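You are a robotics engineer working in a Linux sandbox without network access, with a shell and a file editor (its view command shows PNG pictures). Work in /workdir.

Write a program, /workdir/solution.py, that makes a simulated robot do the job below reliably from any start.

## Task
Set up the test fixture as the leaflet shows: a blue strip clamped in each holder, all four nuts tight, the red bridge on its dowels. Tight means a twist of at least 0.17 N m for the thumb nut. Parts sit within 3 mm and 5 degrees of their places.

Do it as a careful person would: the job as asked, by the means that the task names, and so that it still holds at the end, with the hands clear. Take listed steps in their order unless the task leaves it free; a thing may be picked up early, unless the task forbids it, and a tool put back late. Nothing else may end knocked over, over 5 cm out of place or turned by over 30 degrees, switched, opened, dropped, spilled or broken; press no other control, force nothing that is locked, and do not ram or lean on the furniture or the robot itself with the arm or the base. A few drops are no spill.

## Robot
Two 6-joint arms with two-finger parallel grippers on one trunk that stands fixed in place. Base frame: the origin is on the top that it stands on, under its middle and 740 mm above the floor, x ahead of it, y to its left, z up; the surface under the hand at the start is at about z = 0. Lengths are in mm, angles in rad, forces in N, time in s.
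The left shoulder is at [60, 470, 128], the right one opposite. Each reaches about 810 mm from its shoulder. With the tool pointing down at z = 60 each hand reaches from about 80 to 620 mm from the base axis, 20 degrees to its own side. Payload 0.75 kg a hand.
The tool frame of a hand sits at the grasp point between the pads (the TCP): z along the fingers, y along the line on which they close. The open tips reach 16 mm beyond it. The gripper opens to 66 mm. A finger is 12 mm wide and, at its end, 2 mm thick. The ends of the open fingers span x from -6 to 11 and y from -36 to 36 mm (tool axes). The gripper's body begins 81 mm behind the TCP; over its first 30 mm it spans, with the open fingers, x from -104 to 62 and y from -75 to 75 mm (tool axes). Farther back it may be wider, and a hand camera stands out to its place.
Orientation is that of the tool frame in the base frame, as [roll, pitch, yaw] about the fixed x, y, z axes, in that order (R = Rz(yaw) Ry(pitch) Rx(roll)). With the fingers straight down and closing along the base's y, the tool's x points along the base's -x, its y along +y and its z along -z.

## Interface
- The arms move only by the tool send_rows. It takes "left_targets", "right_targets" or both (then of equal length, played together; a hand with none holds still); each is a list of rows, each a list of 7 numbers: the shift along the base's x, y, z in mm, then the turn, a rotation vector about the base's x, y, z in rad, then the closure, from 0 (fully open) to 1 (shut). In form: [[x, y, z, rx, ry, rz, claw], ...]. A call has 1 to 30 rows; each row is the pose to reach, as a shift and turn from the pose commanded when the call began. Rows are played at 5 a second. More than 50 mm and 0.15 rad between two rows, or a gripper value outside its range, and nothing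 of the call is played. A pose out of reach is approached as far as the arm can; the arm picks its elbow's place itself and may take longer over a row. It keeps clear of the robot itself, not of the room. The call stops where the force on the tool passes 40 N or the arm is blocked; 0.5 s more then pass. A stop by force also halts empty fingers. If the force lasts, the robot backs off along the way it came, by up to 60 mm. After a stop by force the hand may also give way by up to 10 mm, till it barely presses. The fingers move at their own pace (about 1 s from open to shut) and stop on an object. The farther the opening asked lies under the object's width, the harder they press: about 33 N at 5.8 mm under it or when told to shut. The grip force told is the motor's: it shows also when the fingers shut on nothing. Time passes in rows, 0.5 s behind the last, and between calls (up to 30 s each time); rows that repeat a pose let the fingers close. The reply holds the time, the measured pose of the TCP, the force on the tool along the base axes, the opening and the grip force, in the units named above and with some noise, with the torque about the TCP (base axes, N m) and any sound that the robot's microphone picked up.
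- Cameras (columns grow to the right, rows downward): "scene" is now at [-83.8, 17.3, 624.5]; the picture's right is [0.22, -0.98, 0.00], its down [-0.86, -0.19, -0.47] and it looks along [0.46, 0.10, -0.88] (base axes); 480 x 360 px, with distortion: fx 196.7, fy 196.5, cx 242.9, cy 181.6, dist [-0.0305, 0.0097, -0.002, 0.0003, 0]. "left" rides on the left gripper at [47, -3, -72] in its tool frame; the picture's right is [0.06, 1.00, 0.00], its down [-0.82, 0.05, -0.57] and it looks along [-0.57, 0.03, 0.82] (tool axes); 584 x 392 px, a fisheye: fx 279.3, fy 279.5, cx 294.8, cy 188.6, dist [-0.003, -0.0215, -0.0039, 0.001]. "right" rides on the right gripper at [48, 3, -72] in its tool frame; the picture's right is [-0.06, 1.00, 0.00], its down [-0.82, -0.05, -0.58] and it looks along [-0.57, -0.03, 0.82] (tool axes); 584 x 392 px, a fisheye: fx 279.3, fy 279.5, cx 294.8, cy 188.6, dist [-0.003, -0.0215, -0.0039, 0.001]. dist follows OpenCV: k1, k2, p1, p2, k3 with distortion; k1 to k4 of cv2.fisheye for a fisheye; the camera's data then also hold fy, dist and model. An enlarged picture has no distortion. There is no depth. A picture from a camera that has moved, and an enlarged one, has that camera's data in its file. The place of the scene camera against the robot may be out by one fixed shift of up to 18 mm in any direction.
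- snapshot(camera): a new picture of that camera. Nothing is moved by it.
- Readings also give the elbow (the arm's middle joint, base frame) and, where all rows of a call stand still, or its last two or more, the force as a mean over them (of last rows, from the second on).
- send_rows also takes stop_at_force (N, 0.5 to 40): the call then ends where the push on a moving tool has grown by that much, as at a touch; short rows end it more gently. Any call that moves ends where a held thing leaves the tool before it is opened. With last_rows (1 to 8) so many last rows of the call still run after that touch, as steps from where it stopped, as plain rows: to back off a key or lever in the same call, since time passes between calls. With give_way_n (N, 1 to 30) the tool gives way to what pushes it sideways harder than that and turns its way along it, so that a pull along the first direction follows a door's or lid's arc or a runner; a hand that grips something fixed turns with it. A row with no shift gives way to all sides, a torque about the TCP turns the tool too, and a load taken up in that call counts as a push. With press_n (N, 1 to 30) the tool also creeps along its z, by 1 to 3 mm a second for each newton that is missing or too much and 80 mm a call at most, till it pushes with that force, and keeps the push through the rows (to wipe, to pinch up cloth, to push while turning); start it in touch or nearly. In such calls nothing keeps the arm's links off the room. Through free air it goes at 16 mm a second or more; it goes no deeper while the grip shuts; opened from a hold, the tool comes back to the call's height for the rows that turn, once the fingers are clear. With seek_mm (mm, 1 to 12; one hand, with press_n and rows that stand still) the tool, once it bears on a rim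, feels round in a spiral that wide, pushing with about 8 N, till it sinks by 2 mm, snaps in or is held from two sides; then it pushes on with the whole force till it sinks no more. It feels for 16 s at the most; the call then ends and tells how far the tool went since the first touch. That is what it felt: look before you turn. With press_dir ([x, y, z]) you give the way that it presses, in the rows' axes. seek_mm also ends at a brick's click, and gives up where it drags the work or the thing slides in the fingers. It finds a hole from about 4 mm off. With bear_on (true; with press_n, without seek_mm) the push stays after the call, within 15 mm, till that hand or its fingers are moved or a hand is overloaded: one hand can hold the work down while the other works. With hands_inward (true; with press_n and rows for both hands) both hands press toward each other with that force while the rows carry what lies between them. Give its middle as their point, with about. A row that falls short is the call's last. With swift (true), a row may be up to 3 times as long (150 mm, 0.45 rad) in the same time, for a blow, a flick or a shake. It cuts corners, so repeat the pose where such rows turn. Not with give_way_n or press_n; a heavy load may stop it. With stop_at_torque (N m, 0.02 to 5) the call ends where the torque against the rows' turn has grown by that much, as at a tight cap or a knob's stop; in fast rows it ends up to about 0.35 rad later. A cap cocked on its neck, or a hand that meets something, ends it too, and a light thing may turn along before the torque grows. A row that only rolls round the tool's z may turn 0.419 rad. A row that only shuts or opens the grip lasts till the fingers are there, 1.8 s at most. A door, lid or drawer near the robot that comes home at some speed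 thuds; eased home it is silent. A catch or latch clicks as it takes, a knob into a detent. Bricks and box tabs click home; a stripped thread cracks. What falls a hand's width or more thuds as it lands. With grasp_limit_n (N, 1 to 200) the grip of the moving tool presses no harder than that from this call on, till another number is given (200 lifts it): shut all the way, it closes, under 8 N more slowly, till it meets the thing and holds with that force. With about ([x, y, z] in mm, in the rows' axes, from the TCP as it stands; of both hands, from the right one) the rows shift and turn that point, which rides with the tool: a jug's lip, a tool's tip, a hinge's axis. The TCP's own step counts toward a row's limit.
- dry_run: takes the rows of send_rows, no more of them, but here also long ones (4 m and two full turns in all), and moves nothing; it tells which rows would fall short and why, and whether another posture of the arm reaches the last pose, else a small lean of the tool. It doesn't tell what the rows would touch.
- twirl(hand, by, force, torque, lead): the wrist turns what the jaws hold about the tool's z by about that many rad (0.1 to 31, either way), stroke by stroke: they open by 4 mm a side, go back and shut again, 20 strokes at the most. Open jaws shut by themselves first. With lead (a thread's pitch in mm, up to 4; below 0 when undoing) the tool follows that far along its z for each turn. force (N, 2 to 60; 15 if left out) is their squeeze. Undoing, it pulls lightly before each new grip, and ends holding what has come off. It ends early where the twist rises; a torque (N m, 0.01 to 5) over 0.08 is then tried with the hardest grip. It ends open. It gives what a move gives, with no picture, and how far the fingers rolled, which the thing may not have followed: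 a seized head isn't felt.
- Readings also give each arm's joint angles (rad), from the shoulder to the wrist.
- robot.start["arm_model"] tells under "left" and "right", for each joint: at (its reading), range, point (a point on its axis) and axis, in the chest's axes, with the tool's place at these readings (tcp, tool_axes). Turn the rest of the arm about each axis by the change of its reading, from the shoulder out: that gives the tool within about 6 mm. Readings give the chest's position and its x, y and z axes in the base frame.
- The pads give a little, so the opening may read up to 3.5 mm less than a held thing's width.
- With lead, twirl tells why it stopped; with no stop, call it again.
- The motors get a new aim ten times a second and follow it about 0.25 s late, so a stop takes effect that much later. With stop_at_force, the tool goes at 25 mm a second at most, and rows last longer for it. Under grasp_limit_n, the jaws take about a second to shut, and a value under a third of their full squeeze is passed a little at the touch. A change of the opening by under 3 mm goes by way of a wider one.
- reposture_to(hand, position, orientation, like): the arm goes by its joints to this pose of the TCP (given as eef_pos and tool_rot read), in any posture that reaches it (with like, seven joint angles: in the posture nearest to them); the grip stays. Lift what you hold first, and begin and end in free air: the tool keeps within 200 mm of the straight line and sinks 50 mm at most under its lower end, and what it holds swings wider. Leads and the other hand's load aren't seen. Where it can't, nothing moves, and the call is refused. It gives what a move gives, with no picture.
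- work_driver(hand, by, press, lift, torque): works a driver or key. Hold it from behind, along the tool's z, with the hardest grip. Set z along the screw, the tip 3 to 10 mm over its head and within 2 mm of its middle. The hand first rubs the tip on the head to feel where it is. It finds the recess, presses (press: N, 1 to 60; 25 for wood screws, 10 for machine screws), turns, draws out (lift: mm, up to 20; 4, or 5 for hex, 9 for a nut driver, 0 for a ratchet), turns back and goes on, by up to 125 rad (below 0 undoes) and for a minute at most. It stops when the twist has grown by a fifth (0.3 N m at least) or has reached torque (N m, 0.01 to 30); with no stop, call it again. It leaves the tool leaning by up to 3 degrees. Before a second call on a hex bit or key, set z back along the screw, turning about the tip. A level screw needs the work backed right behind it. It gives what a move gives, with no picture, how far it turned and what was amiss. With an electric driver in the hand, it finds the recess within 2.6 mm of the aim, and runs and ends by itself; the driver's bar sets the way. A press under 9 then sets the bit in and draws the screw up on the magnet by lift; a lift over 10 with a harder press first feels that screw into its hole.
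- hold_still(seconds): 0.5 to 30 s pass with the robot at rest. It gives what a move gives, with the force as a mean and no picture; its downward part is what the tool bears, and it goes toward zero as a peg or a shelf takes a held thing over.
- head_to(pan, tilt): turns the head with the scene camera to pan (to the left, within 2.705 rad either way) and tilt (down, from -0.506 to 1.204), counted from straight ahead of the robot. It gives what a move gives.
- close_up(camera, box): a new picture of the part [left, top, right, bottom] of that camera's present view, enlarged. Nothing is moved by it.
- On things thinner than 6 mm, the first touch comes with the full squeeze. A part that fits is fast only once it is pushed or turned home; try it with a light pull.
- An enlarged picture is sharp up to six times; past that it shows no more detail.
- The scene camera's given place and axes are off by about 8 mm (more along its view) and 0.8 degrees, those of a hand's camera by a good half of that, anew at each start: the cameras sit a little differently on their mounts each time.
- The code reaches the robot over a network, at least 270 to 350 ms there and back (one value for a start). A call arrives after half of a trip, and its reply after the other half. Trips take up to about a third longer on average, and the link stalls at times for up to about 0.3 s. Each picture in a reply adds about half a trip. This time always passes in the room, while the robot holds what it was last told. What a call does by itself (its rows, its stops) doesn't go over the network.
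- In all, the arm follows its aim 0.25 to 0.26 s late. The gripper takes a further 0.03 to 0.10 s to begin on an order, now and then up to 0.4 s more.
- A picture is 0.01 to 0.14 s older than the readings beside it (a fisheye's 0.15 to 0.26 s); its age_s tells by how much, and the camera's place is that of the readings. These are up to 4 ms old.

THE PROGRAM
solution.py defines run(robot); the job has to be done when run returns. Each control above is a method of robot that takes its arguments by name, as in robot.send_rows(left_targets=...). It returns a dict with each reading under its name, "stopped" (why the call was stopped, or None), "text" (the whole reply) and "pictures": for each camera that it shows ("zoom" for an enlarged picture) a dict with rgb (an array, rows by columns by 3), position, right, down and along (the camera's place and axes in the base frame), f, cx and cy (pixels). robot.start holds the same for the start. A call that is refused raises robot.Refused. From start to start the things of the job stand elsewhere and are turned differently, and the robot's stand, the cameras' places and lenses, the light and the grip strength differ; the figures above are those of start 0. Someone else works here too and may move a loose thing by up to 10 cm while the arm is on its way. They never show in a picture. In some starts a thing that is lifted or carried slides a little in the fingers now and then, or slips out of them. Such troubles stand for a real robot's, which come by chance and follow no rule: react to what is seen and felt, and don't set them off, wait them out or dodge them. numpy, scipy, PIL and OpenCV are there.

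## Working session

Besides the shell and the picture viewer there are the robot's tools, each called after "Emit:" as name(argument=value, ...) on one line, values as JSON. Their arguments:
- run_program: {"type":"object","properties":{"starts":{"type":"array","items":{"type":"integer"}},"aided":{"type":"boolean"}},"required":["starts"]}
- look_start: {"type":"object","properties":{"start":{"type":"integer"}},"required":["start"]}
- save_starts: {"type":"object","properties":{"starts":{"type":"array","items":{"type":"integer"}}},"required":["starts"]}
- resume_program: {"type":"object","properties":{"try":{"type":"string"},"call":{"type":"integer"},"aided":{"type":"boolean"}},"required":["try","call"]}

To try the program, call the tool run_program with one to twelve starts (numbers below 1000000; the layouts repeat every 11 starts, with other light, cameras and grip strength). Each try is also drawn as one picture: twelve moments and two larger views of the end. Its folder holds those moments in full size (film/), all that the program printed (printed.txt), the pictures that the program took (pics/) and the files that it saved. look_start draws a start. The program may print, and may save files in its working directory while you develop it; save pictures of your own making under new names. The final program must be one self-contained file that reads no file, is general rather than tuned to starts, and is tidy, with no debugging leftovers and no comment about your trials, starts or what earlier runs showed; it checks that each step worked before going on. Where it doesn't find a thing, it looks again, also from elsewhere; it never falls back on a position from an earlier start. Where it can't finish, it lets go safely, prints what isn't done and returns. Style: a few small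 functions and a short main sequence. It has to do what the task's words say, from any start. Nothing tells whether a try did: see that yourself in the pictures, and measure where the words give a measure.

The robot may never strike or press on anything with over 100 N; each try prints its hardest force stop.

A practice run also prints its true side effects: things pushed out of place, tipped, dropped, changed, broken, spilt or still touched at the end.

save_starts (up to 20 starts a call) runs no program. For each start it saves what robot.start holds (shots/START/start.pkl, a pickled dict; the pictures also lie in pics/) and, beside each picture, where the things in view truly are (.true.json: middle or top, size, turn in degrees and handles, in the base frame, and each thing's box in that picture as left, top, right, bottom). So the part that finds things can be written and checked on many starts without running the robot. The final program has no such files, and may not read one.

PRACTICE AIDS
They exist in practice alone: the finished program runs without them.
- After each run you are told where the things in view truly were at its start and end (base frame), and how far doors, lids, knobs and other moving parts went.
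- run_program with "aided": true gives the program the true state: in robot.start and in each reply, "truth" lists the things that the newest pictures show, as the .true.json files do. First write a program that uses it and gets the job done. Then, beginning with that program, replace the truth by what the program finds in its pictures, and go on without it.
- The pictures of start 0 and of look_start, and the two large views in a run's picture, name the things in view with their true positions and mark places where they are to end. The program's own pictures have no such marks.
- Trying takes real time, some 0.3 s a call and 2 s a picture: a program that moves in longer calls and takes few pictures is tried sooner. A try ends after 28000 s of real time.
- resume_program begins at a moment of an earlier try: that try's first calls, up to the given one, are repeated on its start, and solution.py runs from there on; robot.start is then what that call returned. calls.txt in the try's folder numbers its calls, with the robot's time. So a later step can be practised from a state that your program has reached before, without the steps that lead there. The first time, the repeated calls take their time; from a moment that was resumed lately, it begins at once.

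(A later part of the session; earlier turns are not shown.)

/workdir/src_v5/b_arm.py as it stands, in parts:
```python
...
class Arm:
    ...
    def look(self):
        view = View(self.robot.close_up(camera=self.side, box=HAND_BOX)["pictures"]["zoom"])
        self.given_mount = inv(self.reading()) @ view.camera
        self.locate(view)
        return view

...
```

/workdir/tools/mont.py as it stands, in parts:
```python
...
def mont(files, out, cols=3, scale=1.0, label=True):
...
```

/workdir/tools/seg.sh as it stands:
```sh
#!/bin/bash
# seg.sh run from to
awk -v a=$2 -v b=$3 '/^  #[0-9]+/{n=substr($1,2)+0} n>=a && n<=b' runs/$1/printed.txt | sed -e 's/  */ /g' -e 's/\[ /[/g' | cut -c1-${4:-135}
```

```bash
cd /workdir && tools/seg.sh 019_start31 615 720 200 | head -150; cat tools/drops.py; cat tools/mont.py
```

```text
 #615 t971 grip r [0. 0. 0.] -> [74.9 94.1 125.7] [0.1 -10.8 88.2] F [0.0, -6.2, -3.8] 0.02 gap 38.4 
 #616 dry every row is in reach
 #617 dry every row is in reach
 #618 t976 move r [-84.4 -380.6 2.7] -> [-6.7 -282.2 145.9] [0.3 -1.7 110. ] F [-3.0, 8.0, 0.6] -0.04 gap 38.4 
 #619 t978 move r [0.1 -3.6 -51.6] -> [-6.8 -287.9 96.5] [-0.1 -0.1 109.9] F [-0.5, 0.7, 5.1] -0.05 gap 38.4 
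 #620 close_up right
 fit find thumb nut score 0.95 size 304 d [-0.09 -0.47 1.14 -0.59 0.84 0.03] at [-13.9 -347.83 5.63]
 fit find thumb nut score 0.79 size 256 d [-0.15 0.29 1.8 0.13 0.03 -0. ] at [-6.97 -288.07 6.29]
 #621 t981 move r [-0.8 2.5 -40.4] -> [-8.1 -284.3 55.9] [-0.2 -0.1 110. ] F [-0.5, 1.2, 4.7] -0.02 gap 38.4 
 #622 close_up right
 fit find thumb nut score 0.87 size 327 d [0.11 -0.32 -0.5 0.05 0.17 0.02] at [-13.86 -347.39 5.8 ]
 fit find thumb nut score 0.78 size 323 d [-0.19 0.15 -0.15 0.23 0.07 0.04] at [-7.16 -287.92 6.14]
 #623 t983 move r [0.1 -0.8 -18. ] -> [-7.9 -285.5 37.4] [-0.1 -0.1 110.1] F [-0.4, 1.2, 5.3] -0.01 gap 38.4 
 #624 t984 step_down r [-0.3 0.3 -6. ] -> [-8.9 -285.8 31.7] [0.2 -0. 110.2] F [-0.5, 1.4, 5.4] 0.04 gap 38.4 
 #625 t986 step_down r [0.6 0.5 -4.9] -> [-7.7 -284.8 26.5] [0.2 -0.1 110.2] F [0.1, 1.4, 4.9] 0.09 gap 38.4 
 > come_down 2 calls [0.46 0.32 0.82 -0.03 0.25 0.23]
 #626 t987 grip r [0. 0. 0.] -> [-7.6 -284.5 26.3] [0.1 -0.2 109.7] F [-0.1, 2.4, 7.3] -0.06 gap 24.0 
 #627 t988 pick r [-2.6 6.9 8. ] -> [-9.5 -283.1 28.2] [0. -0.9 110.2] F [-1.4, 1.4, -4.9] 0.03 gap 24.0 
 #628 t991 rise r [-0.9 0.4 110.6] -> [-10.3 -279.5 125.3] [0.3 -1.6 110. ] F [-1.5, 0.8, 4.0] 0.0 gap 0.0 stopped in row 9 (right hand): the held thing left the tool; the commanded pose is now the me
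TROUBLE #628 stopped in row 9 (right hand): the held thing left the tool; the commanded pose is now the measured one
 #629 t993 grip r [0. 0. 0.] -> [-9.9 -279.9 123.9] [0.1 -1.6 109.9] F [1.1, 1.5, 4.2] -0.04 gap 37.9 
 #630 t995 move r [-0.2 0.2 54.8] -> [-9.7 -281.2 172.8] [0.1 -0.5 109.9] F [-1.6, 0.7, -6.9] -0.02 gap 37.9 
===== #630 t995 install thumb nut
 #631 t998 move r [266.8 -116.3 47.2] -> [255.5 -398.7 222. ] [0.1 -0.5 23.2] F [-6.5, -3.6, -4.6] 0.03 gap 37.9 
 #632 close_up scene
 fit find thumb nut score 0.00 size 0 d [0. 0. 0. 0. 0. 0.] at [200. 107. 4.]
 fit find thumb nut score 0.00 size 0 d [0. 0. 0. 0. 0. 0.] at [90. 106. 4.]
 #633 close_up scene
 fit find thumb nut score 0.85 size 130 d [0.49 0.27 0.02 -0.08 -0.01 -0.01] at [-12.51 -348.73 4.02]
 fit find thumb nut score 0.64 size 133 d [-0.42 0.45 1.27 -0.07 -0.03 0.02] at [-45.42 -307.55 5.27]
 fit find thumb nut score 0.00 size 0 d [0. 0. 0. 0. 0. 0.] at [207. -14. 4.]
 #634 t1001 grip r [0. 0. 0.] -> [256. -398.7 222.5] [0.1 -0.6 23.2] F [-4.5, -2.7, -3.8] 0.02 gap 37.9 
 #635 dry every row is in reach
 #636 dry every row is in reach
 #637 t1006 move r [-299.4 91. -92.4] -> [-41.5 -309. 129.8] [-0. 0.4 122.6] F [4.7, -5.3, -2.7] -0.05 gap 37.9 
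 #638 t1007 move r [-5.2 3.9 -34.9] -> [-48.5 -299.7 100.4] [-0.1 -0.9 123.3] F [0.4, 0.9, 5.4] 0.03 gap 37.9 
 #639 close_up right
 fit find thumb nut score 0.96 size 235 d [0.31 0.05 1.37 0.02 0.02 -0. ] at [-14.11 -347.5 6.64]
 fit find thumb nut score 0.72 size 256 d [-0.44 1.05 -2.62 0.57 0.57 0. ] at [-45.86 -307.5 2.64]
 #640 t1010 move r [1.4 -5.4 -47.9] -> [-47.4 -305.3 51.1] [-0.1 -0.3 122.9] F [1.0, 1.1, 4.7] 0.03 gap 37.9 
 #641 close_up right
 fit find thumb nut score 0.91 size 240 d [-0.35 -0.04 3.34 0.06 0.01 -0. ] at [-14.21 -347.54 5.99]
 fit find thumb nut score 0.59 size 326 d [0.39 -0.75 2.39 0.24 0.45 0.11] at [-45.47 -308.25 5.03]
 #642 t1012 move r [0.5 -0.4 -14.5] -> [-47.6 -305.8 36.2] [-0. 0. 122.9] F [0.6, 0.1, 4.6] 0.0 gap 37.9 
 #643 t1014 step_down r [0.4 0.1 -6. ] -> [-47.7 -305.6 30.6] [0. 0.2 123.5] F [-1.2, 2.1, 4.1] -0.04 gap 37.9 
 #644 t1015 step_down r [0.4 -0.1 -4.9] -> [-47.6 -305.8 25.9] [0. 0.3 123.1] F [-0.4, 1.0, 5.9] 0.0 gap 37.9 
 #645 t1016 step_down r [0.3 0.1 -1.1] -> [-47.3 -306. 25.1] [-0.1 0.3 123.1] F [-1.1, 0.6, 4.3] 0.05 gap 37.9 
 > come_down 3 calls [-0.13 -0.35 0.55 -0.25 -0.25 0.07]
 #646 t1018 grip r [0. 0. 0.] -> [-47.3 -306.4 24.5] [0.1 0.5 122.6] F [-0.2, -1.5, 5.2] 0.02 gap 25.3 
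 #647 t1019 pick r [-4.1 6.2 7.9] -> [-48.3 -304.5 27.9] [0.1 -0.6 122.6] F [-1.8, 2.9, -5.9] -0.04 gap 25.3 
 #648 t1022 rise r [-0.9 0.2 110.8] -> [-48.9 -302.8 137. ] [-0. -0.4 122.9] F [-0.3, 0.9, -7.2] -0.03 gap 25.3 
 #649 t1026 move r [224.1 292.5 -1.2] -> [171.5 -10.2 132.1] [-0.1 -0.5 76.1] F [-3.6, -14.3, -3.8] 0.0 gap 25.3 
 #650 close_up right
 fit learn_place base plate score 0.66 size 3782 d [-0. -0.3 0.38 0.14 -0.2 0.19] at [123.67 44.13 0.38]
 fit <genexpr> thumb nut score 0.47 size 343 d [0.53 1.4 -1.8 2.14 2.15 -0.09] at [171.49 -11.27 110.54]
 fit <genexpr> thumb nut score 0.60 size 312 d [-0.86 2.49 -0.48 12.32 8. 0.38] at [170.11 -10.18 111.86]
 #651 t1029 move r [1.5 1.5 -13.6] -> [173.6 -7.6 119.2] [-10.6 10.1 74.2] F [-3.1, -17.9, -3.9] 0.05 gap 25.3 
 #652 t1030 step_down r [-0.4 -0.6 -5.9] -> [173.9 -6.1 117.8] [-10.6 9.7 74.1] F [0.7, 1.7, 2.9] -0.01 gap 25.3 
 #653 t1032 step_down r [-0.6 -1.8 -5.7] -> [173.6 -7.3 110.9] [-10.7 10.2 74.1] F [1.5, 1.7, 3.1] 0.03 gap 25.3 
 > come_down 2 calls [0.59 1.16 0.65 -0.22 0.29 -0.03]
 #654 close_up right
 fit learn_place base plate score 0.74 size 2602 d [-0.1 0.11 -0.36 0.19 -0.22 -0.01] at [123.57 44.55 -0.36]
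 fit <genexpr> thumb nut score 0.66 size 317 d [-0.37 0.15 0. 0.48 0.89 -0.02] at [174.5 -11.88 91.76]
 fit <genexpr> thumb nut score 0.67 size 314 d [-0.61 0.26 0.12 1.02 1.77 -0.73] at [174.27 -11.78 91.88]
 #655 t1034 step_down r [-0.3 -1. -3.8] -> [173.7 -9.1 106.7] [-10.7 10.6 74.2] F [-0.2, -0.8, 1.6] 0.04 gap 25.3 
 #656 t1036 step_down r [-0.2 0.5 -0.5] -> [173.7 -9.2 106.5] [-10.7 10.7 74.2] F [0.4, -1.5, 2.2] 0.05 gap 25.3 
 #657 t1037 step_down r [-0.2 0.6 -0.4] -> [173.1 -9.3 105.3] [-10.5 10.9 74.2] F [0.2, 1.4, 2.7] -0.02 gap 25.3 
 #658 t1038 step_down r [0.3 0.7 -0.1] -> [173.1 -9.2 105.1] [-10.5 10.9 74.2] F [-1.3, -8.5, -1.0] -0.02 gap 25.3 
 #659 t1040 step_down r [0.3 0.6 -0.1] -> [173.6 -7.6 104. ] [-10.5 10.3 74.1] F [1.1, 4.3, 3.3] -0.06 gap 25.3 
 #660 t1041 step_down r [-0.1 -0.7 0.2] -> [173.5 -8. 103.1] [-10.7 10.5 74.1] F [2.1, 8.5, 3.3] -0.04 gap 25.3 
 > come_down 6 calls [0.06 0.52 -3.14 0.01 1.27 -0.03]
 #661 t1043 step_down r [-0. -0.3 -2.9] -> [173.4 -8.4 100.8] [-10.7 10.5 74.2] F [1.9, 8.9, 2.4] -0.04 gap 25.3 
 #662 t1044 step_down r [0. 0. -3.] -> [173. -9.1 99.1] [-10.7 10.5 74.1] F [-1.1, -10.8, -1.1] 0.01 gap 25.3 
 #663 t1045 step_down r [0. 0. -3.] -> [173.2 -8.4 98.3] [-10.7 10.5 74.1] F [-0.3, 1.1, 4.3] 0.0 gap 25.3 
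 #664 t1047 step_down r [0. 0. -3.] -> [173.6 -8.2 96.3] [-10.7 10.5 74.1] F [-0.3, -0.2, 3.1] -0.02 gap 25.3 
 #665 t1048 step_down r [0. 0. -3.] -> [173.7 -7.9 93. ] [-10.7 10.6 74.1] F [0.1, 0.7, 5.1] -0.02 gap 25.3 
 #666 t1049 lower r [0. 0. 6.] -> [173.4 -9.7 93.2] [-10.6 11.1 74.1] F [-2.8, -14.0, -3.2] 0.05 gap 25.2 
 > lower 6 calls [-0.08 -1.37 -5.03 -0.59 1.47 -0.03]
 #667 t1051 grip r [0. 0. 0.] -> [173.9 -8.9 92.9] [-10.8 10.9 74. ] F [0.7, 5.2, 1.7] -0.09 gap 38.3 
 #668 t1053 move r [0.1 0.4 54.9] -> [172.6 -8.1 139.3] [-10.9 11.7 73.7] F [-0.9, -2.8, -6.2] 0.04 gap 38.3 
 #669 close_up right
 fit learn_place base plate score 0.72 size 3316 d [-0.39 0.17 0.29 0.25 0.02 0.01] at [123.28 44.6 0.29]
 fit inspect thumb nut score 0.74 size 269 d [-0.36 -0.73 -2.05 2.45 -3.03 0.01] at [173.69 -13.96 76.75]
===== #669 t1053 install thumb nut
 #670 t1056 grip r [0. 0. 0.] -> [172.9 -8.1 140.1] [-10.9 11.6 73.7] F [0.5, -1.7, -4.7] 0.01 gap 38.3 
 #671 dry every row is in reach
 #672 dry right hand would fall short: row 3, 4 (row 3: the arm would meet the robot's body; short by 9.0 mm and 0.0 rad; another posture of the arm reaches the last pose)
 #673 dry right hand would fall short: row 2, 3, 4 (row 2: the arm would meet the robot's body; short by 49.0 mm and 0.0 rad; another posture of the arm reaches the last pose)
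 #674 dry right hand would fall short: row 2, 3, 4 (row 2: the arm would meet the robot's body; short by 66.0 mm and 0.0 rad; another posture of the arm reaches the last pose)
 #675 dry right hand would fall short: row 2, 3, 4 (row 2: the arm would meet the robot's body; short by 45.0 mm and 0.0 rad; another posture of the arm reaches the last pose)
 #676 dry every row is in reach
 #677 dry right hand would fall short: row 2, 3, 4 (row 2: the arm would meet the robot's body; short by 34.0 mm and 0.0 rad; another posture of the arm reaches the last pose)
 #678 dry right hand would fall short: row 2, 3, 4 (row 2: the arm would meet the robot's body; short by 63.0 mm and 0.0 rad; another posture of the arm reaches the last pose)
 #679 dry right hand would fall short: row 2, 3, 4 (row 2: the arm would meet the robot's body; short by 71.0 mm and 0.0 rad; another posture of the arm reaches the last pose)
 #680 dry right hand would fall short: row 2, 3, 4 (row 2: the arm would meet the robot's body; short by 58.0 mm and 0.0 rad; another posture of the arm reaches the last pose)
 #681 dry every row is in reach
 #682 dry every row is in reach
 #683 t1063 move r [-189.5 -336.2 -12.2] -> [-14.6 -342.2 145.8] [0.2 9.9 121. ] F [-3.4, 7.1, 1.4] 0.02 gap 38.3 
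 #684 t1065 move r [-0.8 -1.6 -52. ] -> [-15.6 -344.3 95.7] [-0.1 11.2 120.9] F [-0.5, 0.8, 4.5] -0.02 gap 38.3 
 #685 close_up right
 fit find thumb nut score 0.81 size 233 d [0.02 -0.37 2.82 0.24 0.15 0.02] at [-12.48 -347.1 6.84]
 #686 t1068 move r [0.2 2.2 -39. ] -> [-16.6 -341.3 55.9] [-0. 11.2 121. ] F [-0.8, 1.7, 5.6] 0.07 gap 38.3 
 #687 close_up right
 fit find thumb nut score 0.80 size 296 d [0.11 0.44 -0.42 0.53 0.34 -0.01] at [-12.37 -346.66 6.42]
 #688 t1070 move r [1.2 -0.3 -17.8] -> [-14.7 -341.4 38.2] [0.1 11.5 120.8] F [0.0, 0.5, 5.1] -0.03 gap 38.3 
 #689 t1071 step_down r [-0.6 0. -6.1] -> [-15.4 -341.7 31.7] [0. 11.5 120.8] F [-0.5, 0.9, 5.2] 0.03 gap 38.3 
 #690 t1073 step_down r [-0.1 0.2 -4.8] -> [-15.5 -341.6 27.1] [0. 11.5 120.8] F [-0.8, 1.3, 5.6] 0.03 gap 38.3 
 #691 t1074 step_down r [-0. 0.2 -1. ] -> [-15.6 -341.7 25.6] [0.1 11.8 120.9] F [0.7, 0.2, 4.3] 0.01 gap 38.3 
 > come_down 3 calls [-0.01 -0.34 -0.14 -0.28 -0.11 -0.1 ]
 #692 t1076 grip r [0. 0. 0.] -> [-15.7 -341.8 25.3] [0.3 11.7 121.5] F [-0.9, -0.6, 6.3] 0.08 gap 23.7 
 #693 t1077 pick r [-3.8 6.4 6.5] -> [-16.9 -339.8 28.4] [0.4 10.4 121.2] F [-1.4, 0.7, -7.5] 0.09 gap 23.7 
 #694 t1079 rise r [-0.8 0.6 110. ] -> [-17.9 -338.7 136.9] [0.2 10.5 120.8] F [-0.5, -0.1, -7.5] -0.02 gap 23.7 
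 #695 t1083 move r [93.2 332. -0.3] -> [70.2 -7.3 133. ] [-0.2 11.1 88.7] F [-0.5, -17.6, -4.2] 0.0 gap 23.7 
 #696 close_up right
 fit learn_place base plate score 0.64 size 3289 d [0.37 -0.02 0.27 0.35 -0.01 -0.04] at [124.04 44.41 0.27]
 fit <genexpr> thumb nut score 0.74 size 320 d [0.57 0.1 -0.73 -0.4 -0.68 0.03] at [70.47 -12.93 112.72]
 fit <genexpr> thumb nut score 0.74 size 316 d [0.73 0.08 -0.71 -0.4 -1.41 -1.03] at [70.63 -12.95 112.74]
 #697 t1086 move r [3.9 -1.1 -13.9] -> [74.8 -6. 122.1] [0.7 10.6 88.5] F [0.1, 4.9, 4.6] 0.02 gap 23.7 
 #698 t1088 step_down r [-0.7 -1.6 -5.7] -> [74. -7.5 115.7] [1.1 10.9 88.3] F [0.5, -1.8, 1.3] 0.0 gap 23.7 
 #699 t1089 step_down r [0. -0.4 -3.7] -> [74.2 -7.5 113.2] [1.1 11.1 88.3] F [-0.7, 1.5, 4.2] -0.01 gap 23.7 
 #700 t1090 step_down r [-0.1 -0.4 -1.7] -> [74. -7.5 112.4] [1.1 11.1 88.3] F [-1.0, 0.8, 4.3] -0.02 gap 23.7 
 > come_down 3 calls [-0.05 0.51 1.43 -0.02 0.4 -0.14]
 #701 close_up right
 fit learn_place base plate score 0.67 size 3422 d [0.26 0.14 0.05 0.33 -0.08 -0.05] at [123.93 44.58 0.05]
 fit <genexpr> thumb nut score 0.73 size 321 d [-0.03 -0.09 0.05 -0.4 -0.2 0.01] at [73.86 -13.4 92.39]
 fit <genexpr> thumb nut score 0.72 size 320 d [-0.01 -0.11 0.04 -0.51 -0.27 0.15] at [73.88 -13.42 92.38]
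 #702 t1094 step_down r [0.1 -0.4 -4.4] -> [74.1 -8.4 106.6] [1.1 11.5 88.4] F [-0.7, -3.0, 1.1] -0.03 gap 23.7 
 #703 t1095 step_down r [-0. 0.5 -0.1] -> [74.1 -8.4 105.3] [1.1 11.6 88.4] F [-0.5, -7.9, 0.3] -0.03 gap 23.7 
 #704 t1097 step_down r [-0. 0.5 -0.1] -> [74.1 -8.9 103.7] [1.1 11.8 88.4] F [-0.3, -14.0, -1.5] -0.04 gap 23.7 
 #705 t1098 step_down r [-0. 0.9 -0.2] -> [74.3 -8.1 103.6] [1.1 11.6 88.4] F [-0.8, -3.7, 0.9] 0.02 gap 23.7 
 > come_down 4 calls [0.24 -0.35 -3.3 -0.9 0.2 -0.05]
 #706 t1100 step_down r [-0.1 0.2 -3. ] -> [74.4 -5.9 102.9] [1.1 11.1 88.4] F [-0.5, -1.2, 3.6] 0.02 gap 23.7 
 #707 t1101 step_down r [-0.2 -1.1 -2.8] -> [74.4 -7.2 100. ] [1.1 11.3 88.8] F [0.0, 4.3, 4.0] -0.02 gap 23.7 
 #708 t1102 step_down r [0. -0. -3.] -> [74.2 -7.4 99. ] [1.1 11.3 88.8] F [0.3, 9.7, 11.3] 0.03 gap 23.7 
 #709 t1104 lower r [0. 0. 6.] -> [74.1 -7.8 99.3] [1.2 11.6 88.9] F [-0.4, -12.8, -2.2] 0.0 gap 23.7 
 > lower 4 calls [0.04 -0.09 0.49 -0.9 0.31 0.45]
 #710 t1105 grip r [0. 0. 0.] -> [74.2 -7.6 99.4] [1.2 11.6 88.9] F [-0.6, -4.6, -1.3] -0.04 gap 38.6 
 #711 t1107 move r [0.1 0.4 54.9] -> [74. -7.1 147. ] [1.2 12.7 88.9] F [-0.7, -5.4, -6.0] 0.02 gap 38.6 
 #712 close_up right
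 fit learn_place base plate score 0.63 size 3625 d [-0.24 0.31 0.2 0.08 0.07 0.15] at [123.43 44.75 0.2 ]
 fit inspect thumb nut score 0.76 size 246 d [-0.15 0.27 0.43 2.41 -0.02 -0.01] at [73.9 -13.62 79.23]
===== #712 t1107 tighten [50. 52. 56.8]
 #713 t1114 move r [181. -390.4 69.5] -> [260.7 -398.2 230.4] [0.1 -0.8 22.8] F [3.0, 1.7, -1.9] -0.01 gap 38.6 
 #714 t1115 grip l [0. 0. 0.] -> [257.3 398.2 231.2] [-2. 0.1 -23. ] F [-0.5, 0.5, -0.7] -0.07 gap 37.8 
 #715 t1119 move l [-90.7 -309.6 -74.5] -> [173.6 99.5 151. ] [0.9 -1.1 48.7] F [-2.3, 9.4, -2.0] -0.05 gap 37.8 
 #716 t1120 reposture l [0 0 0] -> [172.5 97. 146.9] [0.4 -0.3 48.8] F [-0.1, -2.0, 3.7] 0.02 gap 37.8 
 #717 t1122 move l [0.6 -0.4 -42.4] -> [173.5 98.4 105.5] [0. 0.3 48.8] F [-0.7, -0.4, 5.1] 0.0 gap 37.8 
 #718 close_up left
 fit learn_place base plate score 0.62 size 3486 d [0.27 0.52 -0.16 -0.16 0.29 -0.14] at [123.94 44.95 -0.16]
 fit pinching thumb nut score 0.75 size 330 d [0.5 -0.57 2.33 0.28 -0.05 -0. ] at [173.83 96.2 56.13]
import re,glob,sys,numpy as np
for f in sorted(sum((glob.glob(f'runs/{a}/printed.txt') for a in sys.argv[1:]),[])):
    L=open(f).read().split('\n'); step=''
    for i,l in enumerate(L):
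        if l.startswith('====='): step=' '.join(l.split()[4:]); inst='install' in l
        if 'TROUBLE' in l and ('left the tool' in l or 'slipped' in l) and inst and step in('thumb nut','clamp disc'):
            m=re.search(r'-> \[(.*?)\] \[(.*?)\]',L[i-1]); p=np.array(m[1].split(),float); seen=[]
            for k in L[i+1:i+400]:
                n=re.search(f'fit find {step} score (\\S+) .* at \\[(.*?)\\]',k)
                if n and float(n[1])>.5: seen.append((float(n[1]),np.array(n[2].split(),float)))
                if ' dry ' in k: break
            s=min(seen,key=lambda s:np.linalg.norm((s[1]-p)[:2])) if seen else None
            print(f[5:16],l.split()[1],step,p.round(),'lean',m[2].split()[1],'->',s and (s[0],(s[1]-p)[:2].round().tolist()))
import sys, cv2, numpy as np, os
def mont(files, out, cols=3, scale=1.0, label=True):
    ims=[cv2.imread(f) if isinstance(f,str) else f for f in files]
    ims=[cv2.resize(i,None,fx=scale,fy=scale,interpolation=cv2.INTER_CUBIC if scale>1 else cv2.INTER_AREA) for i in ims]
    h=max(i.shape[0] for i in ims); w=max(i.shape[1] for i in ims)
    rows=(len(ims)+cols-1)//cols
    M=np.zeros((rows*h,cols*w,3),np.uint8)
    for k,i in enumerate(ims):
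        r,c=divmod(k,cols)
        if label and isinstance(files[k],str):
            cv2.putText(i,os.path.basename(files[k])[:-4],(3,14),0,0.5,(0,255,255),1)
        M[r*h:r*h+i.shape[0],c*w:c*w+i.shape[1]]=i
    cv2.imwrite(out,M)
if __name__=='__main__':
    mont(sys.argv[4:],sys.argv[1],int(sys.argv[2]),float(sys.argv[3]))
```

```bash
cd /workdir && cat > tools/pic.py <<'E'
"""pic.py out cols scale run:n ... : raw pictures from logs"""
import sys,pickle,cv2
sys.path.insert(0,'tools')
from mont import mont
C={}
ims=[]
for a in sys.argv[4:]:
    r,n=a.split(':')
    if r not in C: C[r]=pickle.load(open(f'runs/{r}/log.pkl','rb'))
    for k in n.split(','):
        e=next(e for e in C[r]['log'] if e['call']=='close_up' and e['n']==int(k))
        im=e['reply']['pictures']['zoom']['rgb'][...,::-1].copy()
        cv2.putText(im,f'{r} {k}',(3,14),0,.5,(0,255,255),1); ims.append(im)
mont(ims,sys.argv[1],int(sys.argv[2]),float(sys.argv[3]))
E
python3 tools/pic.py tmp/n1.png 3 1.0 019_start31:620,622,633,639,641,654; ls runs/019_start31 | grep -v fit_; ls runs | tail -30; df -h . | tail -1
```

```text
calls.txt
film
film.png
log.pkl
pics
printed.txt
solution.py
016_start51
016_start52
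016_start53
016_start54
016_start56
017_start47
018_start30
018_start31
018_start57
018_start58
018_start59
018_start60
018_start61
018_start62
018_start63
018_start64
018_start65
018_start67
019_start31
019_start62
019_start66
019_start68
019_start69
019_start70
019_start71
019_start72
019_start74
019_start76
019_start78
019_start79
/dev/vda        252G   12G   70G  14% /
```

View /workdir/tmp/n1.png

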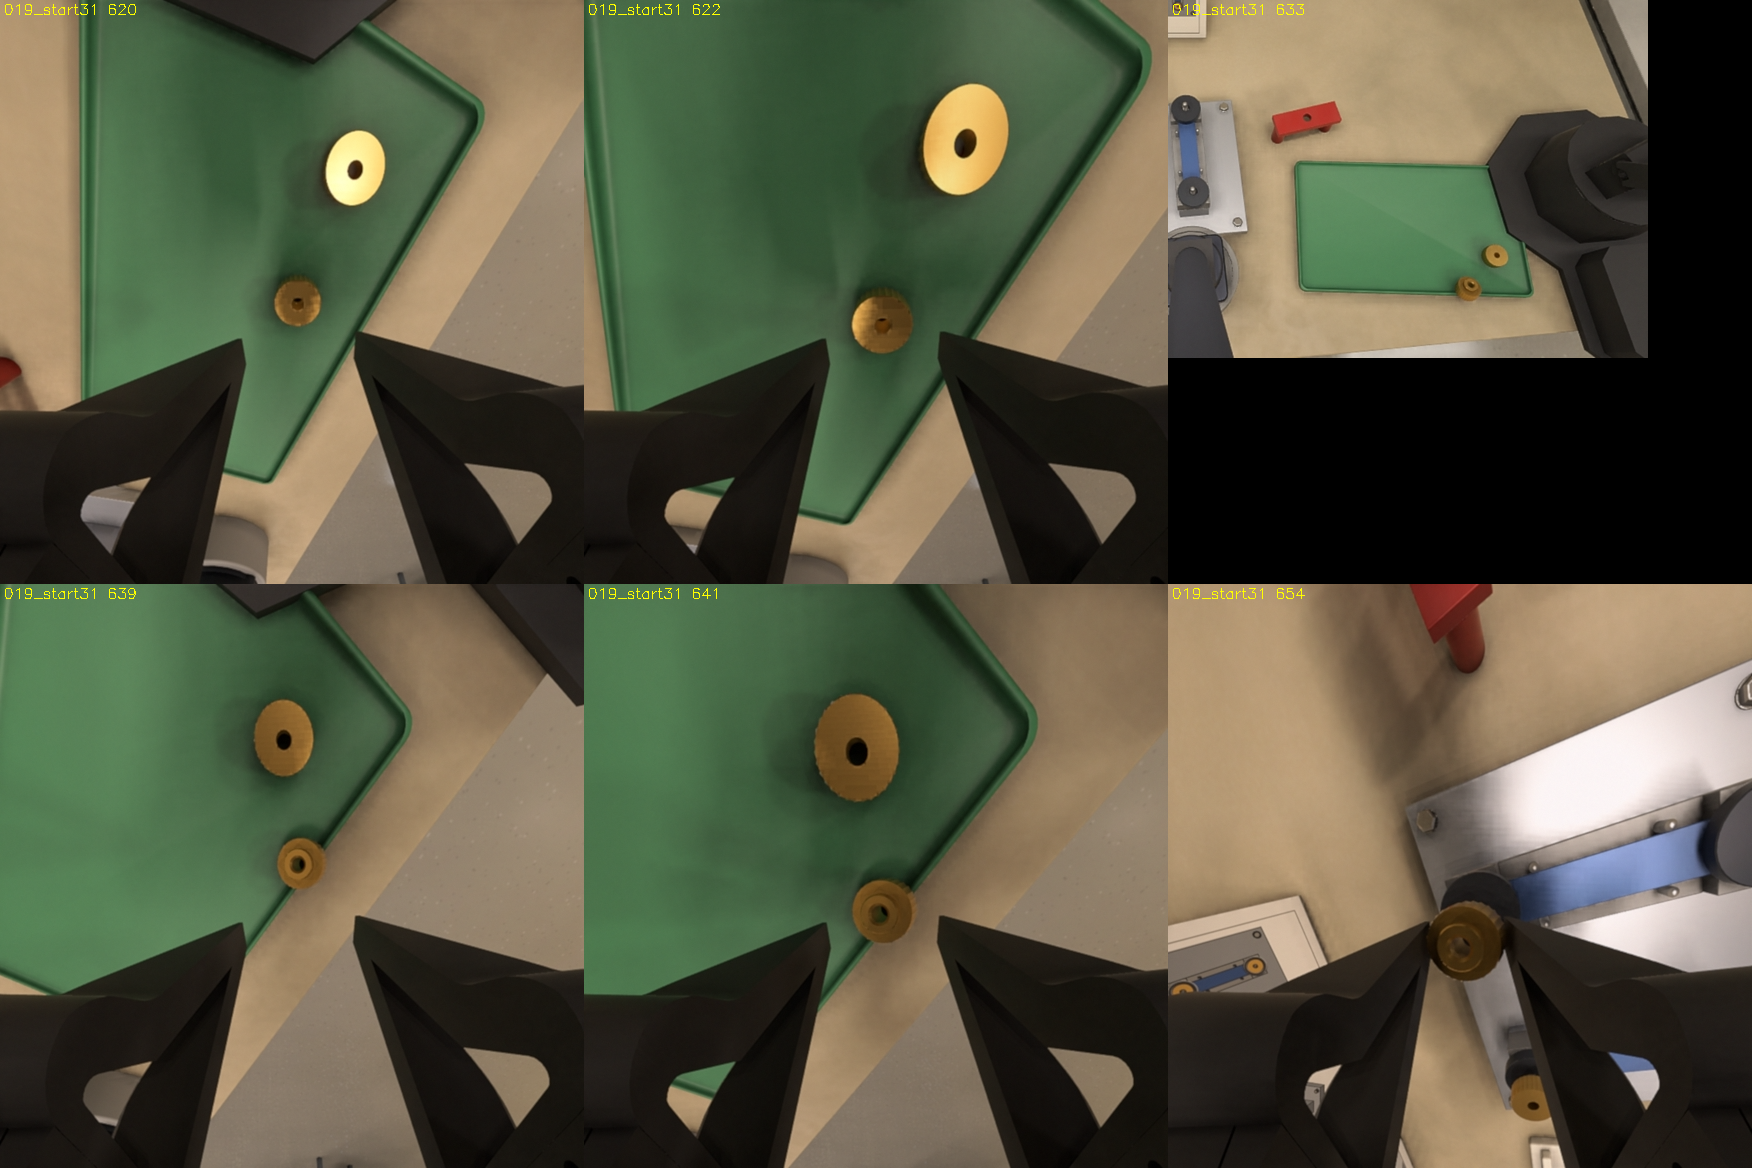

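```bash
cd /workdir && python3 tools/drops.py '01[1-9]_*'; grep -B3 -h "TROUBLE.*left the tool" runs/01[4-9]_*/printed.txt | grep -v "fit \|TROUBLE\|^--" | grep "left the tool" | cut -c1-170
```

```text
014_start28 #396 clamp disc [  67. -320.  128.] lean 0.8 -> (0.67, [-5.0, -6.0])
014_start28 #631 thumb nut [   4. -313.  118.] lean 0.6 -> (0.76, [-13.0, -22.0])
014_start31 #441 clamp disc [  54. -350.   72.] lean 20.8 -> (0.69, [-0.0, 8.0])
014_start31 #517 thumb nut [158.  -9. 129.] lean -12.9 -> (0.65, [173.0, -152.0])
015_start30 #262 clamp disc [181. 184. 138.] lean -0.8 -> (0.76, [8.0, 7.0])
015_start31 #287 clamp disc [  64. -232.  139.] lean -15.6 -> (0.72, [2.0, 2.0])
015_start35 #326 clamp disc [232. 383. 139.] lean -1.4 -> (0.73, [-5.0, -3.0])
016_start56 #310 clamp disc [165. 374. 134.] lean -1.2 -> (0.76, [-4.0, 4.0])
018_start30 #283 clamp disc [194. 303. 116.] lean -1.4 -> (0.77, [5.0, 5.0])
018_start57 #402 thumb nut [252. 197. 121.] lean -0.7 -> (0.76, [-1.0, 5.0])
018_start57 #421 thumb nut [251. 192. 141.] lean -0.7 -> (0.72, [11.0, 12.0])
018_start67 #234 clamp disc [152. 124. 138.] lean -1.1 -> (0.53, [-21.0, -3.0])
019_start31 #534 thumb nut [   6. -163.  132.] lean -16.2 -> (0.8, [9.0, -3.0])
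019_start31 #628 thumb nut [ -10. -280.  125.] lean -1.6 -> (0.64, [-35.0, -28.0])
019_start68 #471 thumb nut [279. 299. 109.] lean -1.3 -> (0.82, [-3.0, 5.0])
019_start68 #492 thumb nut [151. 131. 137.] lean -0.5 -> (0.7, [26.0, 56.0])
019_start72 #247 clamp disc [  68. -131.  138.] lean -15.9 -> (0.72, [1.0, -1.0])
019_start72 #471 thumb nut [   0. -189.  141.] lean -15.3 -> (0.73, [2.0, -9.0])
019_start74 #511 thumb nut [293. 381. 104.] lean -0.8 -> (0.76, [-1.0, 2.0])
019_start78 #352 thumb nut [271. 196. 138.] lean -1.1 -> (0.73, [13.0, 7.0])
019_start78 #486 thumb nut [262. 381. 133.] lean -1.4 -> (0.55, [-206.0, -323.0])
  #896 t1626 roll l [0. 0. 0.] -> [53.5 54.4 95.8] [ 0.1 -0.3 24.2] F [-0.6, 4.4, -0.5] -0.02 gap 0.0 stopped in row 7 (left hand): the held thing left the tool; the comm
  #909 t1648 roll l [0. 0. 0.] -> [53.6 61.2 99. ] [ 0.2  1.1 -6.9] F [-0.2, -0.4, -0.3] -0.07 gap 0.0 stopped in row 5 (left hand): the held thing left the tool; the com
  #922 t1670 roll l [0. 0. 0.] -> [53.3 60.9 99.9] [-0.4  0.9 -5.7] F [-0.8, 2.0, -0.2] -0.08 gap 0.0 stopped in row 4 (left hand): the held thing left the tool; the comm
  #937 t1697 roll l [0. 0. 0.] -> [55.  69.6 98.4] [  0.8   1.2 -48.7] F [-0.3, 8.3, -2.2] 0.07 gap 0.2 stopped in row 7 (left hand): the held thing left the tool; the co
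  #953 t1726 roll l [0. 0. 0.] -> [ 53.6  59.3 100.6] [-0.5  1.4 16. ] F [-0.4, 2.0, -0.1] -0.04 gap 0.1 stopped in row 8 (left hand): the held thing left the tool; the c
  #967 t1750 roll l [0. 0. 0.] -> [53.2 61.3 99.1] [-0.5  0.9 -8.3] F [-0.6, -0.1, 0.7] -0.09 gap 0.0 stopped in row 5 (left hand): the held thing left the tool; the comm
  #148 t258 move r [113.3  -3.3   1.5] -> [  27.2 -195.   125.4] [-1.7  0.2 23.7] F [-0.6, 3.0, 2.0] 0.02 gap 0.0 stopped in row 1 (right hand): the held thing left the t
  #23 t50 move l [ -3.   -0.2 121.9] -> [ 12.3 236.2 121.4] [ 0.7 -0.6 21.3] F [0.1, -0.4, 4.1] 0.04 gap 0.0 stopped in row 10 (left hand): the held thing left the tool; 
  #111 t153 move l [ -1.7   1.2 120.9] -> [ 35.5 333.6  79.8] [  0.5  11.8 -82.5] F [0.4, -0.7, 4.2] 0.05 gap 0.0 stopped in row 6 (left hand): the held thing left the to
  #396 t592 move r [ -1.4  -0.3 114. ] -> [  67.4 -320.3  127.8] [-0.1  0.8 88.2] F [0.9, 0.2, 5.2] 0.01 gap 0.0 stopped in row 9 (right hand): the held thing left the to
  #631 t952 move r [ -1.4  -0.1 110.6] -> [   4.1 -313.3  117.6] [ -0.3   0.6 109.6] F [0.2, -0.3, 5.3] -0.06 gap 0.1 stopped in row 9 (right hand): the held thing left t
  #617 t1039 roll l [0. 0. 0.] -> [67.3 93.3 73.3] [ 1.1 -0.2 16.1] F [-0.9, 5.1, -0.5] 0.01 gap 0.0 stopped in row 10 (left hand): the held thing left the tool; the comm
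  #441 t614 move r [-0.1  0.1 72.9] -> [  54.4 -349.5   71.5] [-0.3 20.8 93.2] F [0.7, 1.3, 5.0] -0.02 gap 0.1 stopped in row 2 (right hand): the held thing left the tool
  #517 t718 move r [ 36.7 267.9  -5.1] -> [158.2  -9.1 128.6] [  0.  -12.9  87.4] F [3.8, 13.3, 0.8] 0.06 gap 0.0 stopped in row 9 (right hand): the held thing left the t
  #167 t257 move l [ -77.1 -293.8   -5.3] -> [172.6 144.4 129. ] [-0.  -1.6 -7.2] F [3.2, -9.5, 1.6] 0.03 gap 0.0 stopped in row 8 (left hand): the held thing left the to
  #262 t457 move l [ -1.2   0.  118.9] -> [181.3 183.8 138. ] [ -0.2  -0.8 -66.4] F [1.4, -2.7, 1.4] 0.01 gap 0.0 stopped in row 9 (left hand): the held thing left the to
  #287 t459 move r [ -0.7   0.1 111.3] -> [  64.4 -232.   139.2] [  0.4 -15.6  88.5] F [1.1, 0.2, 4.5] 0.0 gap 0.1 stopped in row 9 (right hand): the held thing left the 
  #326 t556 move l [ -38.7 -322.1   -3.4] -> [232.  383.  138.6] [ -0.3  -1.4 -26.9] F [6.3, -3.4, 2.1] -0.01 gap 0.0 stopped in row 1 (left hand): the held thing left th
  #116 t194 move l [ -2.8  -0.1 120.4] -> [  6.6 261.2 108.6] [-1.5  0.8 16.2] F [-0.2, 0.5, 5.1] -0.02 gap 0.0 stopped in row 9 (left hand): the held thing left the tool
  #832 t1488 move r [-70.4 264.6  -6.5] -> [135.9 105.9 167.5] [ -1.8 -14.4  90.5] F [0.5, 4.9, 2.0] 0.0 gap 0.0 stopped in row 12 (right hand): the held thing left the t
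  #310 t524 move l [ -1.4  -2.  111.8] -> [165.  373.9 134.3] [  0.   -1.2 -41.5] F [-0.9, 1.0, 4.9] 0.02 gap 0.1 stopped in row 9 (left hand): the held thing left the to
  #283 t497 move l [ -2.1   0.1 119.7] -> [194.4 302.7 116.4] [ -0.1  -1.4 -50. ] F [-0.2, -0.5, 5.6] 0.01 gap 0.0 stopped in row 9 (left hand): the held thing left the t
  #402 t643 move l [ -1.2  -0.4 114.8] -> [251.7 197.  121.1] [  0.4  -0.7 -54.3] F [0.5, -1.5, 3.9] 0.06 gap 0.0 stopped in row 9 (left hand): the held thing left the to
  #421 t672 move l [-178.2 -237.4   -8.2] -> [251.1 192.2 141.2] [ -0.1  -0.7 -54.6] F [2.5, -3.3, 4.1] 0.01 gap 0.0 stopped in row 1 (left hand): the held thing left the
  #87 t130 move l [ 19.5 -54.4  18.5] -> [122.7 273.5  47. ] [  0.2  10.7 -76.6] F [1.8, -8.4, -0.8] -0.04 gap 0.0 stopped in row 11 (left hand): the held thing left the 
  #234 t406 move l [-117.1 -244.5   -3.6] -> [151.9 124.1 138.2] [ -0.4  -1.1 -72.8] F [3.8, -11.2, 1.5] -0.05 gap 0.0 stopped in row 5 (left hand): the held thing left t
  #107 t176 rise l [  1.1   0.1 118.7] -> [  3.1 221.1 138.5] [-1.3  0.2 -2.9] F [0.7, 0.6, 1.9] 0.04 gap 0.0 stopped in row 9 (left hand): the held thing left the tool; 
  #174 t291 move l [ -44.  -253.4   -6.3] -> [166.1 236.  131.6] [-0.6 -0.2 -6.7] F [4.0, -8.4, 0.5] 0.05 gap 0.0 stopped in row 2 (left hand): the held thing left the to
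  #238 t448 grip l [0. 0. 0.] -> [171.1 289.9  38.6] [-0.3 -0.8 -6.7] F [0.6, -0.1, 5.4] 0.0 gap 0.0 stopped in row 2 (left hand): the held thing left the tool; the comma
  #534 t846 rise r [ -1.1   0.2 114.4] -> [   6.1 -163.1  131.7] [ -0.3 -16.2  99.5] F [0.2, 0.2, 4.6] 0.0 gap 0.0 stopped in row 9 (right hand): the held thing left the 
  #628 t991 rise r [ -0.9   0.4 110.6] -> [ -10.3 -279.5  125.3] [  0.3  -1.6 110. ] F [-1.5, 0.8, 4.0] 0.0 gap 0.0 stopped in row 9 (right hand): the held thing left the
  #76 t138 rise r [  2.1  -1.4 121.9] -> [ 282.2 -276.3  100.7] [ 0.6 -0.4 -4. ] F [2.0, 1.8, 5.4] -0.01 gap 0.0 stopped in row 8 (right hand): the held thing left the to
  #471 t780 rise l [ -1.3  -0.7 112.5] -> [278.8 298.6 109.2] [  0.4  -1.3 -37.6] F [0.8, -0.7, 4.4] 0.0 gap 0.0 stopped in row 8 (left hand): the held thing left the too
  #492 t812 move l [-196.  -251.2   -2.6] -> [150.8 130.7 137.3] [ -0.4  -0.5 -70.7] F [3.1, -9.7, 0.9] -0.01 gap 0.1 stopped in row 11 (left hand): the held thing left t
  #247 t409 rise r [ -1.7   0.  115.9] -> [  68.4 -131.4  138.5] [ -0.4 -15.9  88.8] F [1.0, 2.8, 3.6] 0.01 gap 0.0 stopped in row 9 (right hand): the held thing left the
  #471 t758 rise r [ -1.7  -0.7 115.5] -> [   0.1 -189.4  141.3] [ -0.3 -15.3 102.1] F [-0.8, 5.6, 3.1] -0.01 gap 0.0 stopped in row 9 (right hand): the held thing left t
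  #511 t874 rise l [ -1.2  -0.4 114.2] -> [293.1 381.4 104.4] [  0.1  -0.8 -19.8] F [0.9, -1.2, 4.4] -0.04 gap 0.0 stopped in row 8 (left hand): the held thing left the t
  #352 t615 move l [-192.8 -246.6   -6.8] -> [270.9 196.2 138.4] [ -0.1  -1.1 -52.2] F [2.6, -4.2, 3.3] -0.02 gap 0.1 stopped in row 1 (left hand): the held thing left th
  #486 t840 rise l [ -1.3  -2.1 116.6] -> [262.2 380.8 133. ] [  0.2  -1.4 -23.6] F [0.7, -0.7, 5.8] -0.02 gap 0.1 stopped in row 9 (left hand): the held thing left the t
  #81 t150 rise r [  1.8  -1.4 120.7] -> [ 278.6 -247.   103.8] [ 0.7 -0.1 -3.4] F [1.6, 1.4, 5.3] 0.03 gap 0.0 stopped in row 8 (right hand): the held thing left the too
```

```bash
cd /workdir && python3 - <<'E'
import json,glob
for s in range(11):
    f=glob.glob(f'shots/{s}/pics/*scene*.true.json')[0]
    d=json.load(open(f))
    d=d if isinstance(d,list) else d.get('things',d)
    print(s, [(t['name'][:12],[round(v) for v in (t.get('middle') or t.get('top'))]) for t in d if not t['name'].startswith(('stud','dowel'))])
E
```

```text
Traceback (most recent call last):
  File "<stdin>", line 6, in <module>
TypeError: 'NoneType' object is not iterable
```

```bash
cd /workdir && python3 - <<'E'
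import json,glob
for s in range(11):
    f=glob.glob(f'shots/{s}/pics/*scene*.true.json')[0]
    d=json.load(open(f))
    if s==0: print(str(d)[:1500])
    d=d if isinstance(d,list) else d.get('things',d)
    print(s, [(t['name'][:12],[round(v) for v in (t.get('middle') or t.get('top') or [])]) for t in d if not t['name'].startswith(('stud','dowel'))])
E
python3 tools/mont.py tmp/lay.png 4 1.0 $(for s in 0 1 2 3 4 5 6 7 8 9 10; do ls shots/$s/pics/*scene.png; done)
```

```text
{'time_s': 0.0, 'things': [{'name': 'strip holder', 'centre': [24.0, 239.0, 11.0], 'size': [36.0, 124.0, 22.0], 'yaw': -65.0, 'tilt': 0, 'foot_top_z': [0.0, 22.0], 'box': [179, 215, 195, 256]}, {'name': 'test strip', 'centre': [177.0, 303.0, 21.0], 'size': [19.0, 76.0, 2.0], 'yaw': -97.0, 'tilt': 0, 'foot_top_z': [20.0, 22.0], 'box': [176, 177, 191, 197]}, {'name': 'clamp disc', 'centre': [80.0, -131.0, 9.0], 'size': [34.0, 34.0, 9.0], 'yaw': -92.0, 'tilt': 0, 'foot_top_z': [4.0, 13.0], 'box': [299, 236, 311, 248]}, {'name': 'clamp disc', 'centre': [79.0, -191.0, 9.0], 'size': [34.0, 34.0, 9.0], 'yaw': -92.0, 'tilt': 0, 'foot_top_z': [4.0, 13.0], 'box': [318, 241, 330, 252]}, {'name': 'strip holder', 'centre': [-8.0, 336.0, 11.0], 'size': [36.0, 124.0, 22.0], 'yaw': -93.0, 'tilt': 0, 'foot_top_z': [0.0, 22.0], 'box': [138, 217, 169, 260]}, {'name': 'test strip', 'centre': [171.0, 253.0, 21.0], 'size': [19.0, 76.0, 2.0], 'yaw': -97.0, 'tilt': 0, 'foot_top_z': [20.0, 22.0], 'box': [189, 182, 203, 202]}, {'name': 'clamp disc', 'centre': [77.0, -251.0, 9.0], 'size': [34.0, 34.0, 9.0], 'yaw': -92.0, 'tilt': 0, 'foot_top_z': [4.0, 13.0], 'box': [338, 245, 350, 257]}, {'name': 'clamp disc', 'centre': [76.0, -311.0, 9.0], 'size': [34.0, 34.0, 9.0], 'yaw': -92.0, 'tilt': 0, 'foot_top_z': [4.0, 13.0], 'box':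 [357, 249, 369, 262]}, {'name': 'shadow bridge', 'centre': [213.0, -145.0, 23.0], 'size': [78.0, 26.0, 45.0], 'yaw': -105.0, 'tilt': 0, 'foot_top_z': [0.0, 45.0], 'box': [300, 192,
0 [('strip holder', []), ('test strip', []), ('clamp disc', []), ('clamp disc', []), ('strip holder', []), ('test strip', []), ('clamp disc', []), ('clamp disc', []), ('shadow bridg', []), ('thumb nut', []), ('thumb nut', []), ('thumb nut', []), ('thumb nut', []), ('strip carton', []), ('strip rest', []), ('gear carton', [])]
1 [('strip holder', []), ('test strip', []), ('clamp disc', []), ('clamp disc', []), ('strip holder', []), ('test strip', []), ('clamp disc', []), ('clamp disc', []), ('shadow bridg', []), ('thumb nut', []), ('thumb nut', []), ('thumb nut', []), ('thumb nut', []), ('clamp tray', [])]
2 [('strip holder', []), ('test strip', []), ('clamp disc', []), ('clamp disc', []), ('strip holder', []), ('test strip', []), ('clamp disc', []), ('clamp disc', []), ('shadow bridg', []), ('thumb nut', []), ('thumb nut', []), ('thumb nut', []), ('thumb nut', []), ('clamp tray', [])]
3 [('strip holder', []), ('test strip', []), ('clamp disc', []), ('clamp disc', []), ('strip holder', []), ('test strip', []), ('clamp disc', []), ('clamp disc', []), ('shadow bridg', []), ('thumb nut', []), ('thumb nut', []), ('thumb nut', []), ('thumb nut', []), ('strip carton', []), ('strip rest', []), ('leaflet', [])]
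4 [('strip holder', []), ('test strip', []), ('clamp disc', []), ('clamp disc', []), ('strip holder', []), ('test strip', []), ('clamp disc', []), ('clamp disc', []), ('shadow bridg', []), ('thumb nut', []), ('thumb nut', []), ('thumb nut', []), ('thumb nut', []), ('strip rest', []), ('strip carton', []), ('clamp tray', [])]
5 [('strip holder', []), ('test strip', []), ('clamp disc', []), ('clamp disc', []), ('strip holder', []), ('test strip', []), ('clamp disc', []), ('clamp disc', []), ('shadow bridg', []), ('thumb nut', []), ('thumb nut', []), ('thumb nut', []), ('thumb nut', []), ('strip carton', []), ('strip rest', []), ('gear carton', [])]
6 [('strip holder', []), ('test strip', []), ('clamp disc', []), ('clamp disc', []), ('strip holder', []), ('test strip', []), ('clamp disc', []), ('clamp disc', []), ('shadow bridg', []), ('thumb nut', []), ('thumb nut', []), ('thumb nut', []), ('thumb nut', []), ('strip carton', []), ('strip rest', []), ('gear carton', [])]
7 [('strip holder', []), ('test strip', []), ('clamp disc', []), ('clamp disc', []), ('strip holder', []), ('test strip', []), ('clamp disc', []), ('clamp disc', []), ('shadow bridg', []), ('thumb nut', []), ('thumb nut', []), ('thumb nut', []), ('thumb nut', []), ('strip rest', []), ('strip carton', []), ('clamp tray', [])]
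8 [('strip holder', []), ('test strip', []), ('clamp disc', []), ('clamp disc', []), ('strip holder', []), ('test strip', []), ('clamp disc', []), ('clamp disc', []), ('shadow bridg', []), ('thumb nut', []), ('thumb nut', []), ('thumb nut', []), ('thumb nut', []), ('clamp tray', [])]
9 [('strip holder', []), ('test strip', []), ('clamp disc', []), ('clamp disc', []), ('strip holder', []), ('test strip', []), ('clamp disc', []), ('clamp disc', []), ('shadow bridg', []), ('thumb nut', []), ('thumb nut', []), ('thumb nut', []), ('thumb nut', []), ('strip carton', []), ('leaflet', []), ('strip rest', [])]
10 [('strip holder', []), ('test strip', []), ('clamp disc', []), ('clamp disc', []), ('strip holder', []), ('test strip', []), ('clamp disc', []), ('clamp disc', []), ('shadow bridg', []), ('thumb nut', []), ('thumb nut', []), ('thumb nut', []), ('thumb nut', []), ('clamp tray', []), ('strip carton', []), ('leaflet', [])]
```

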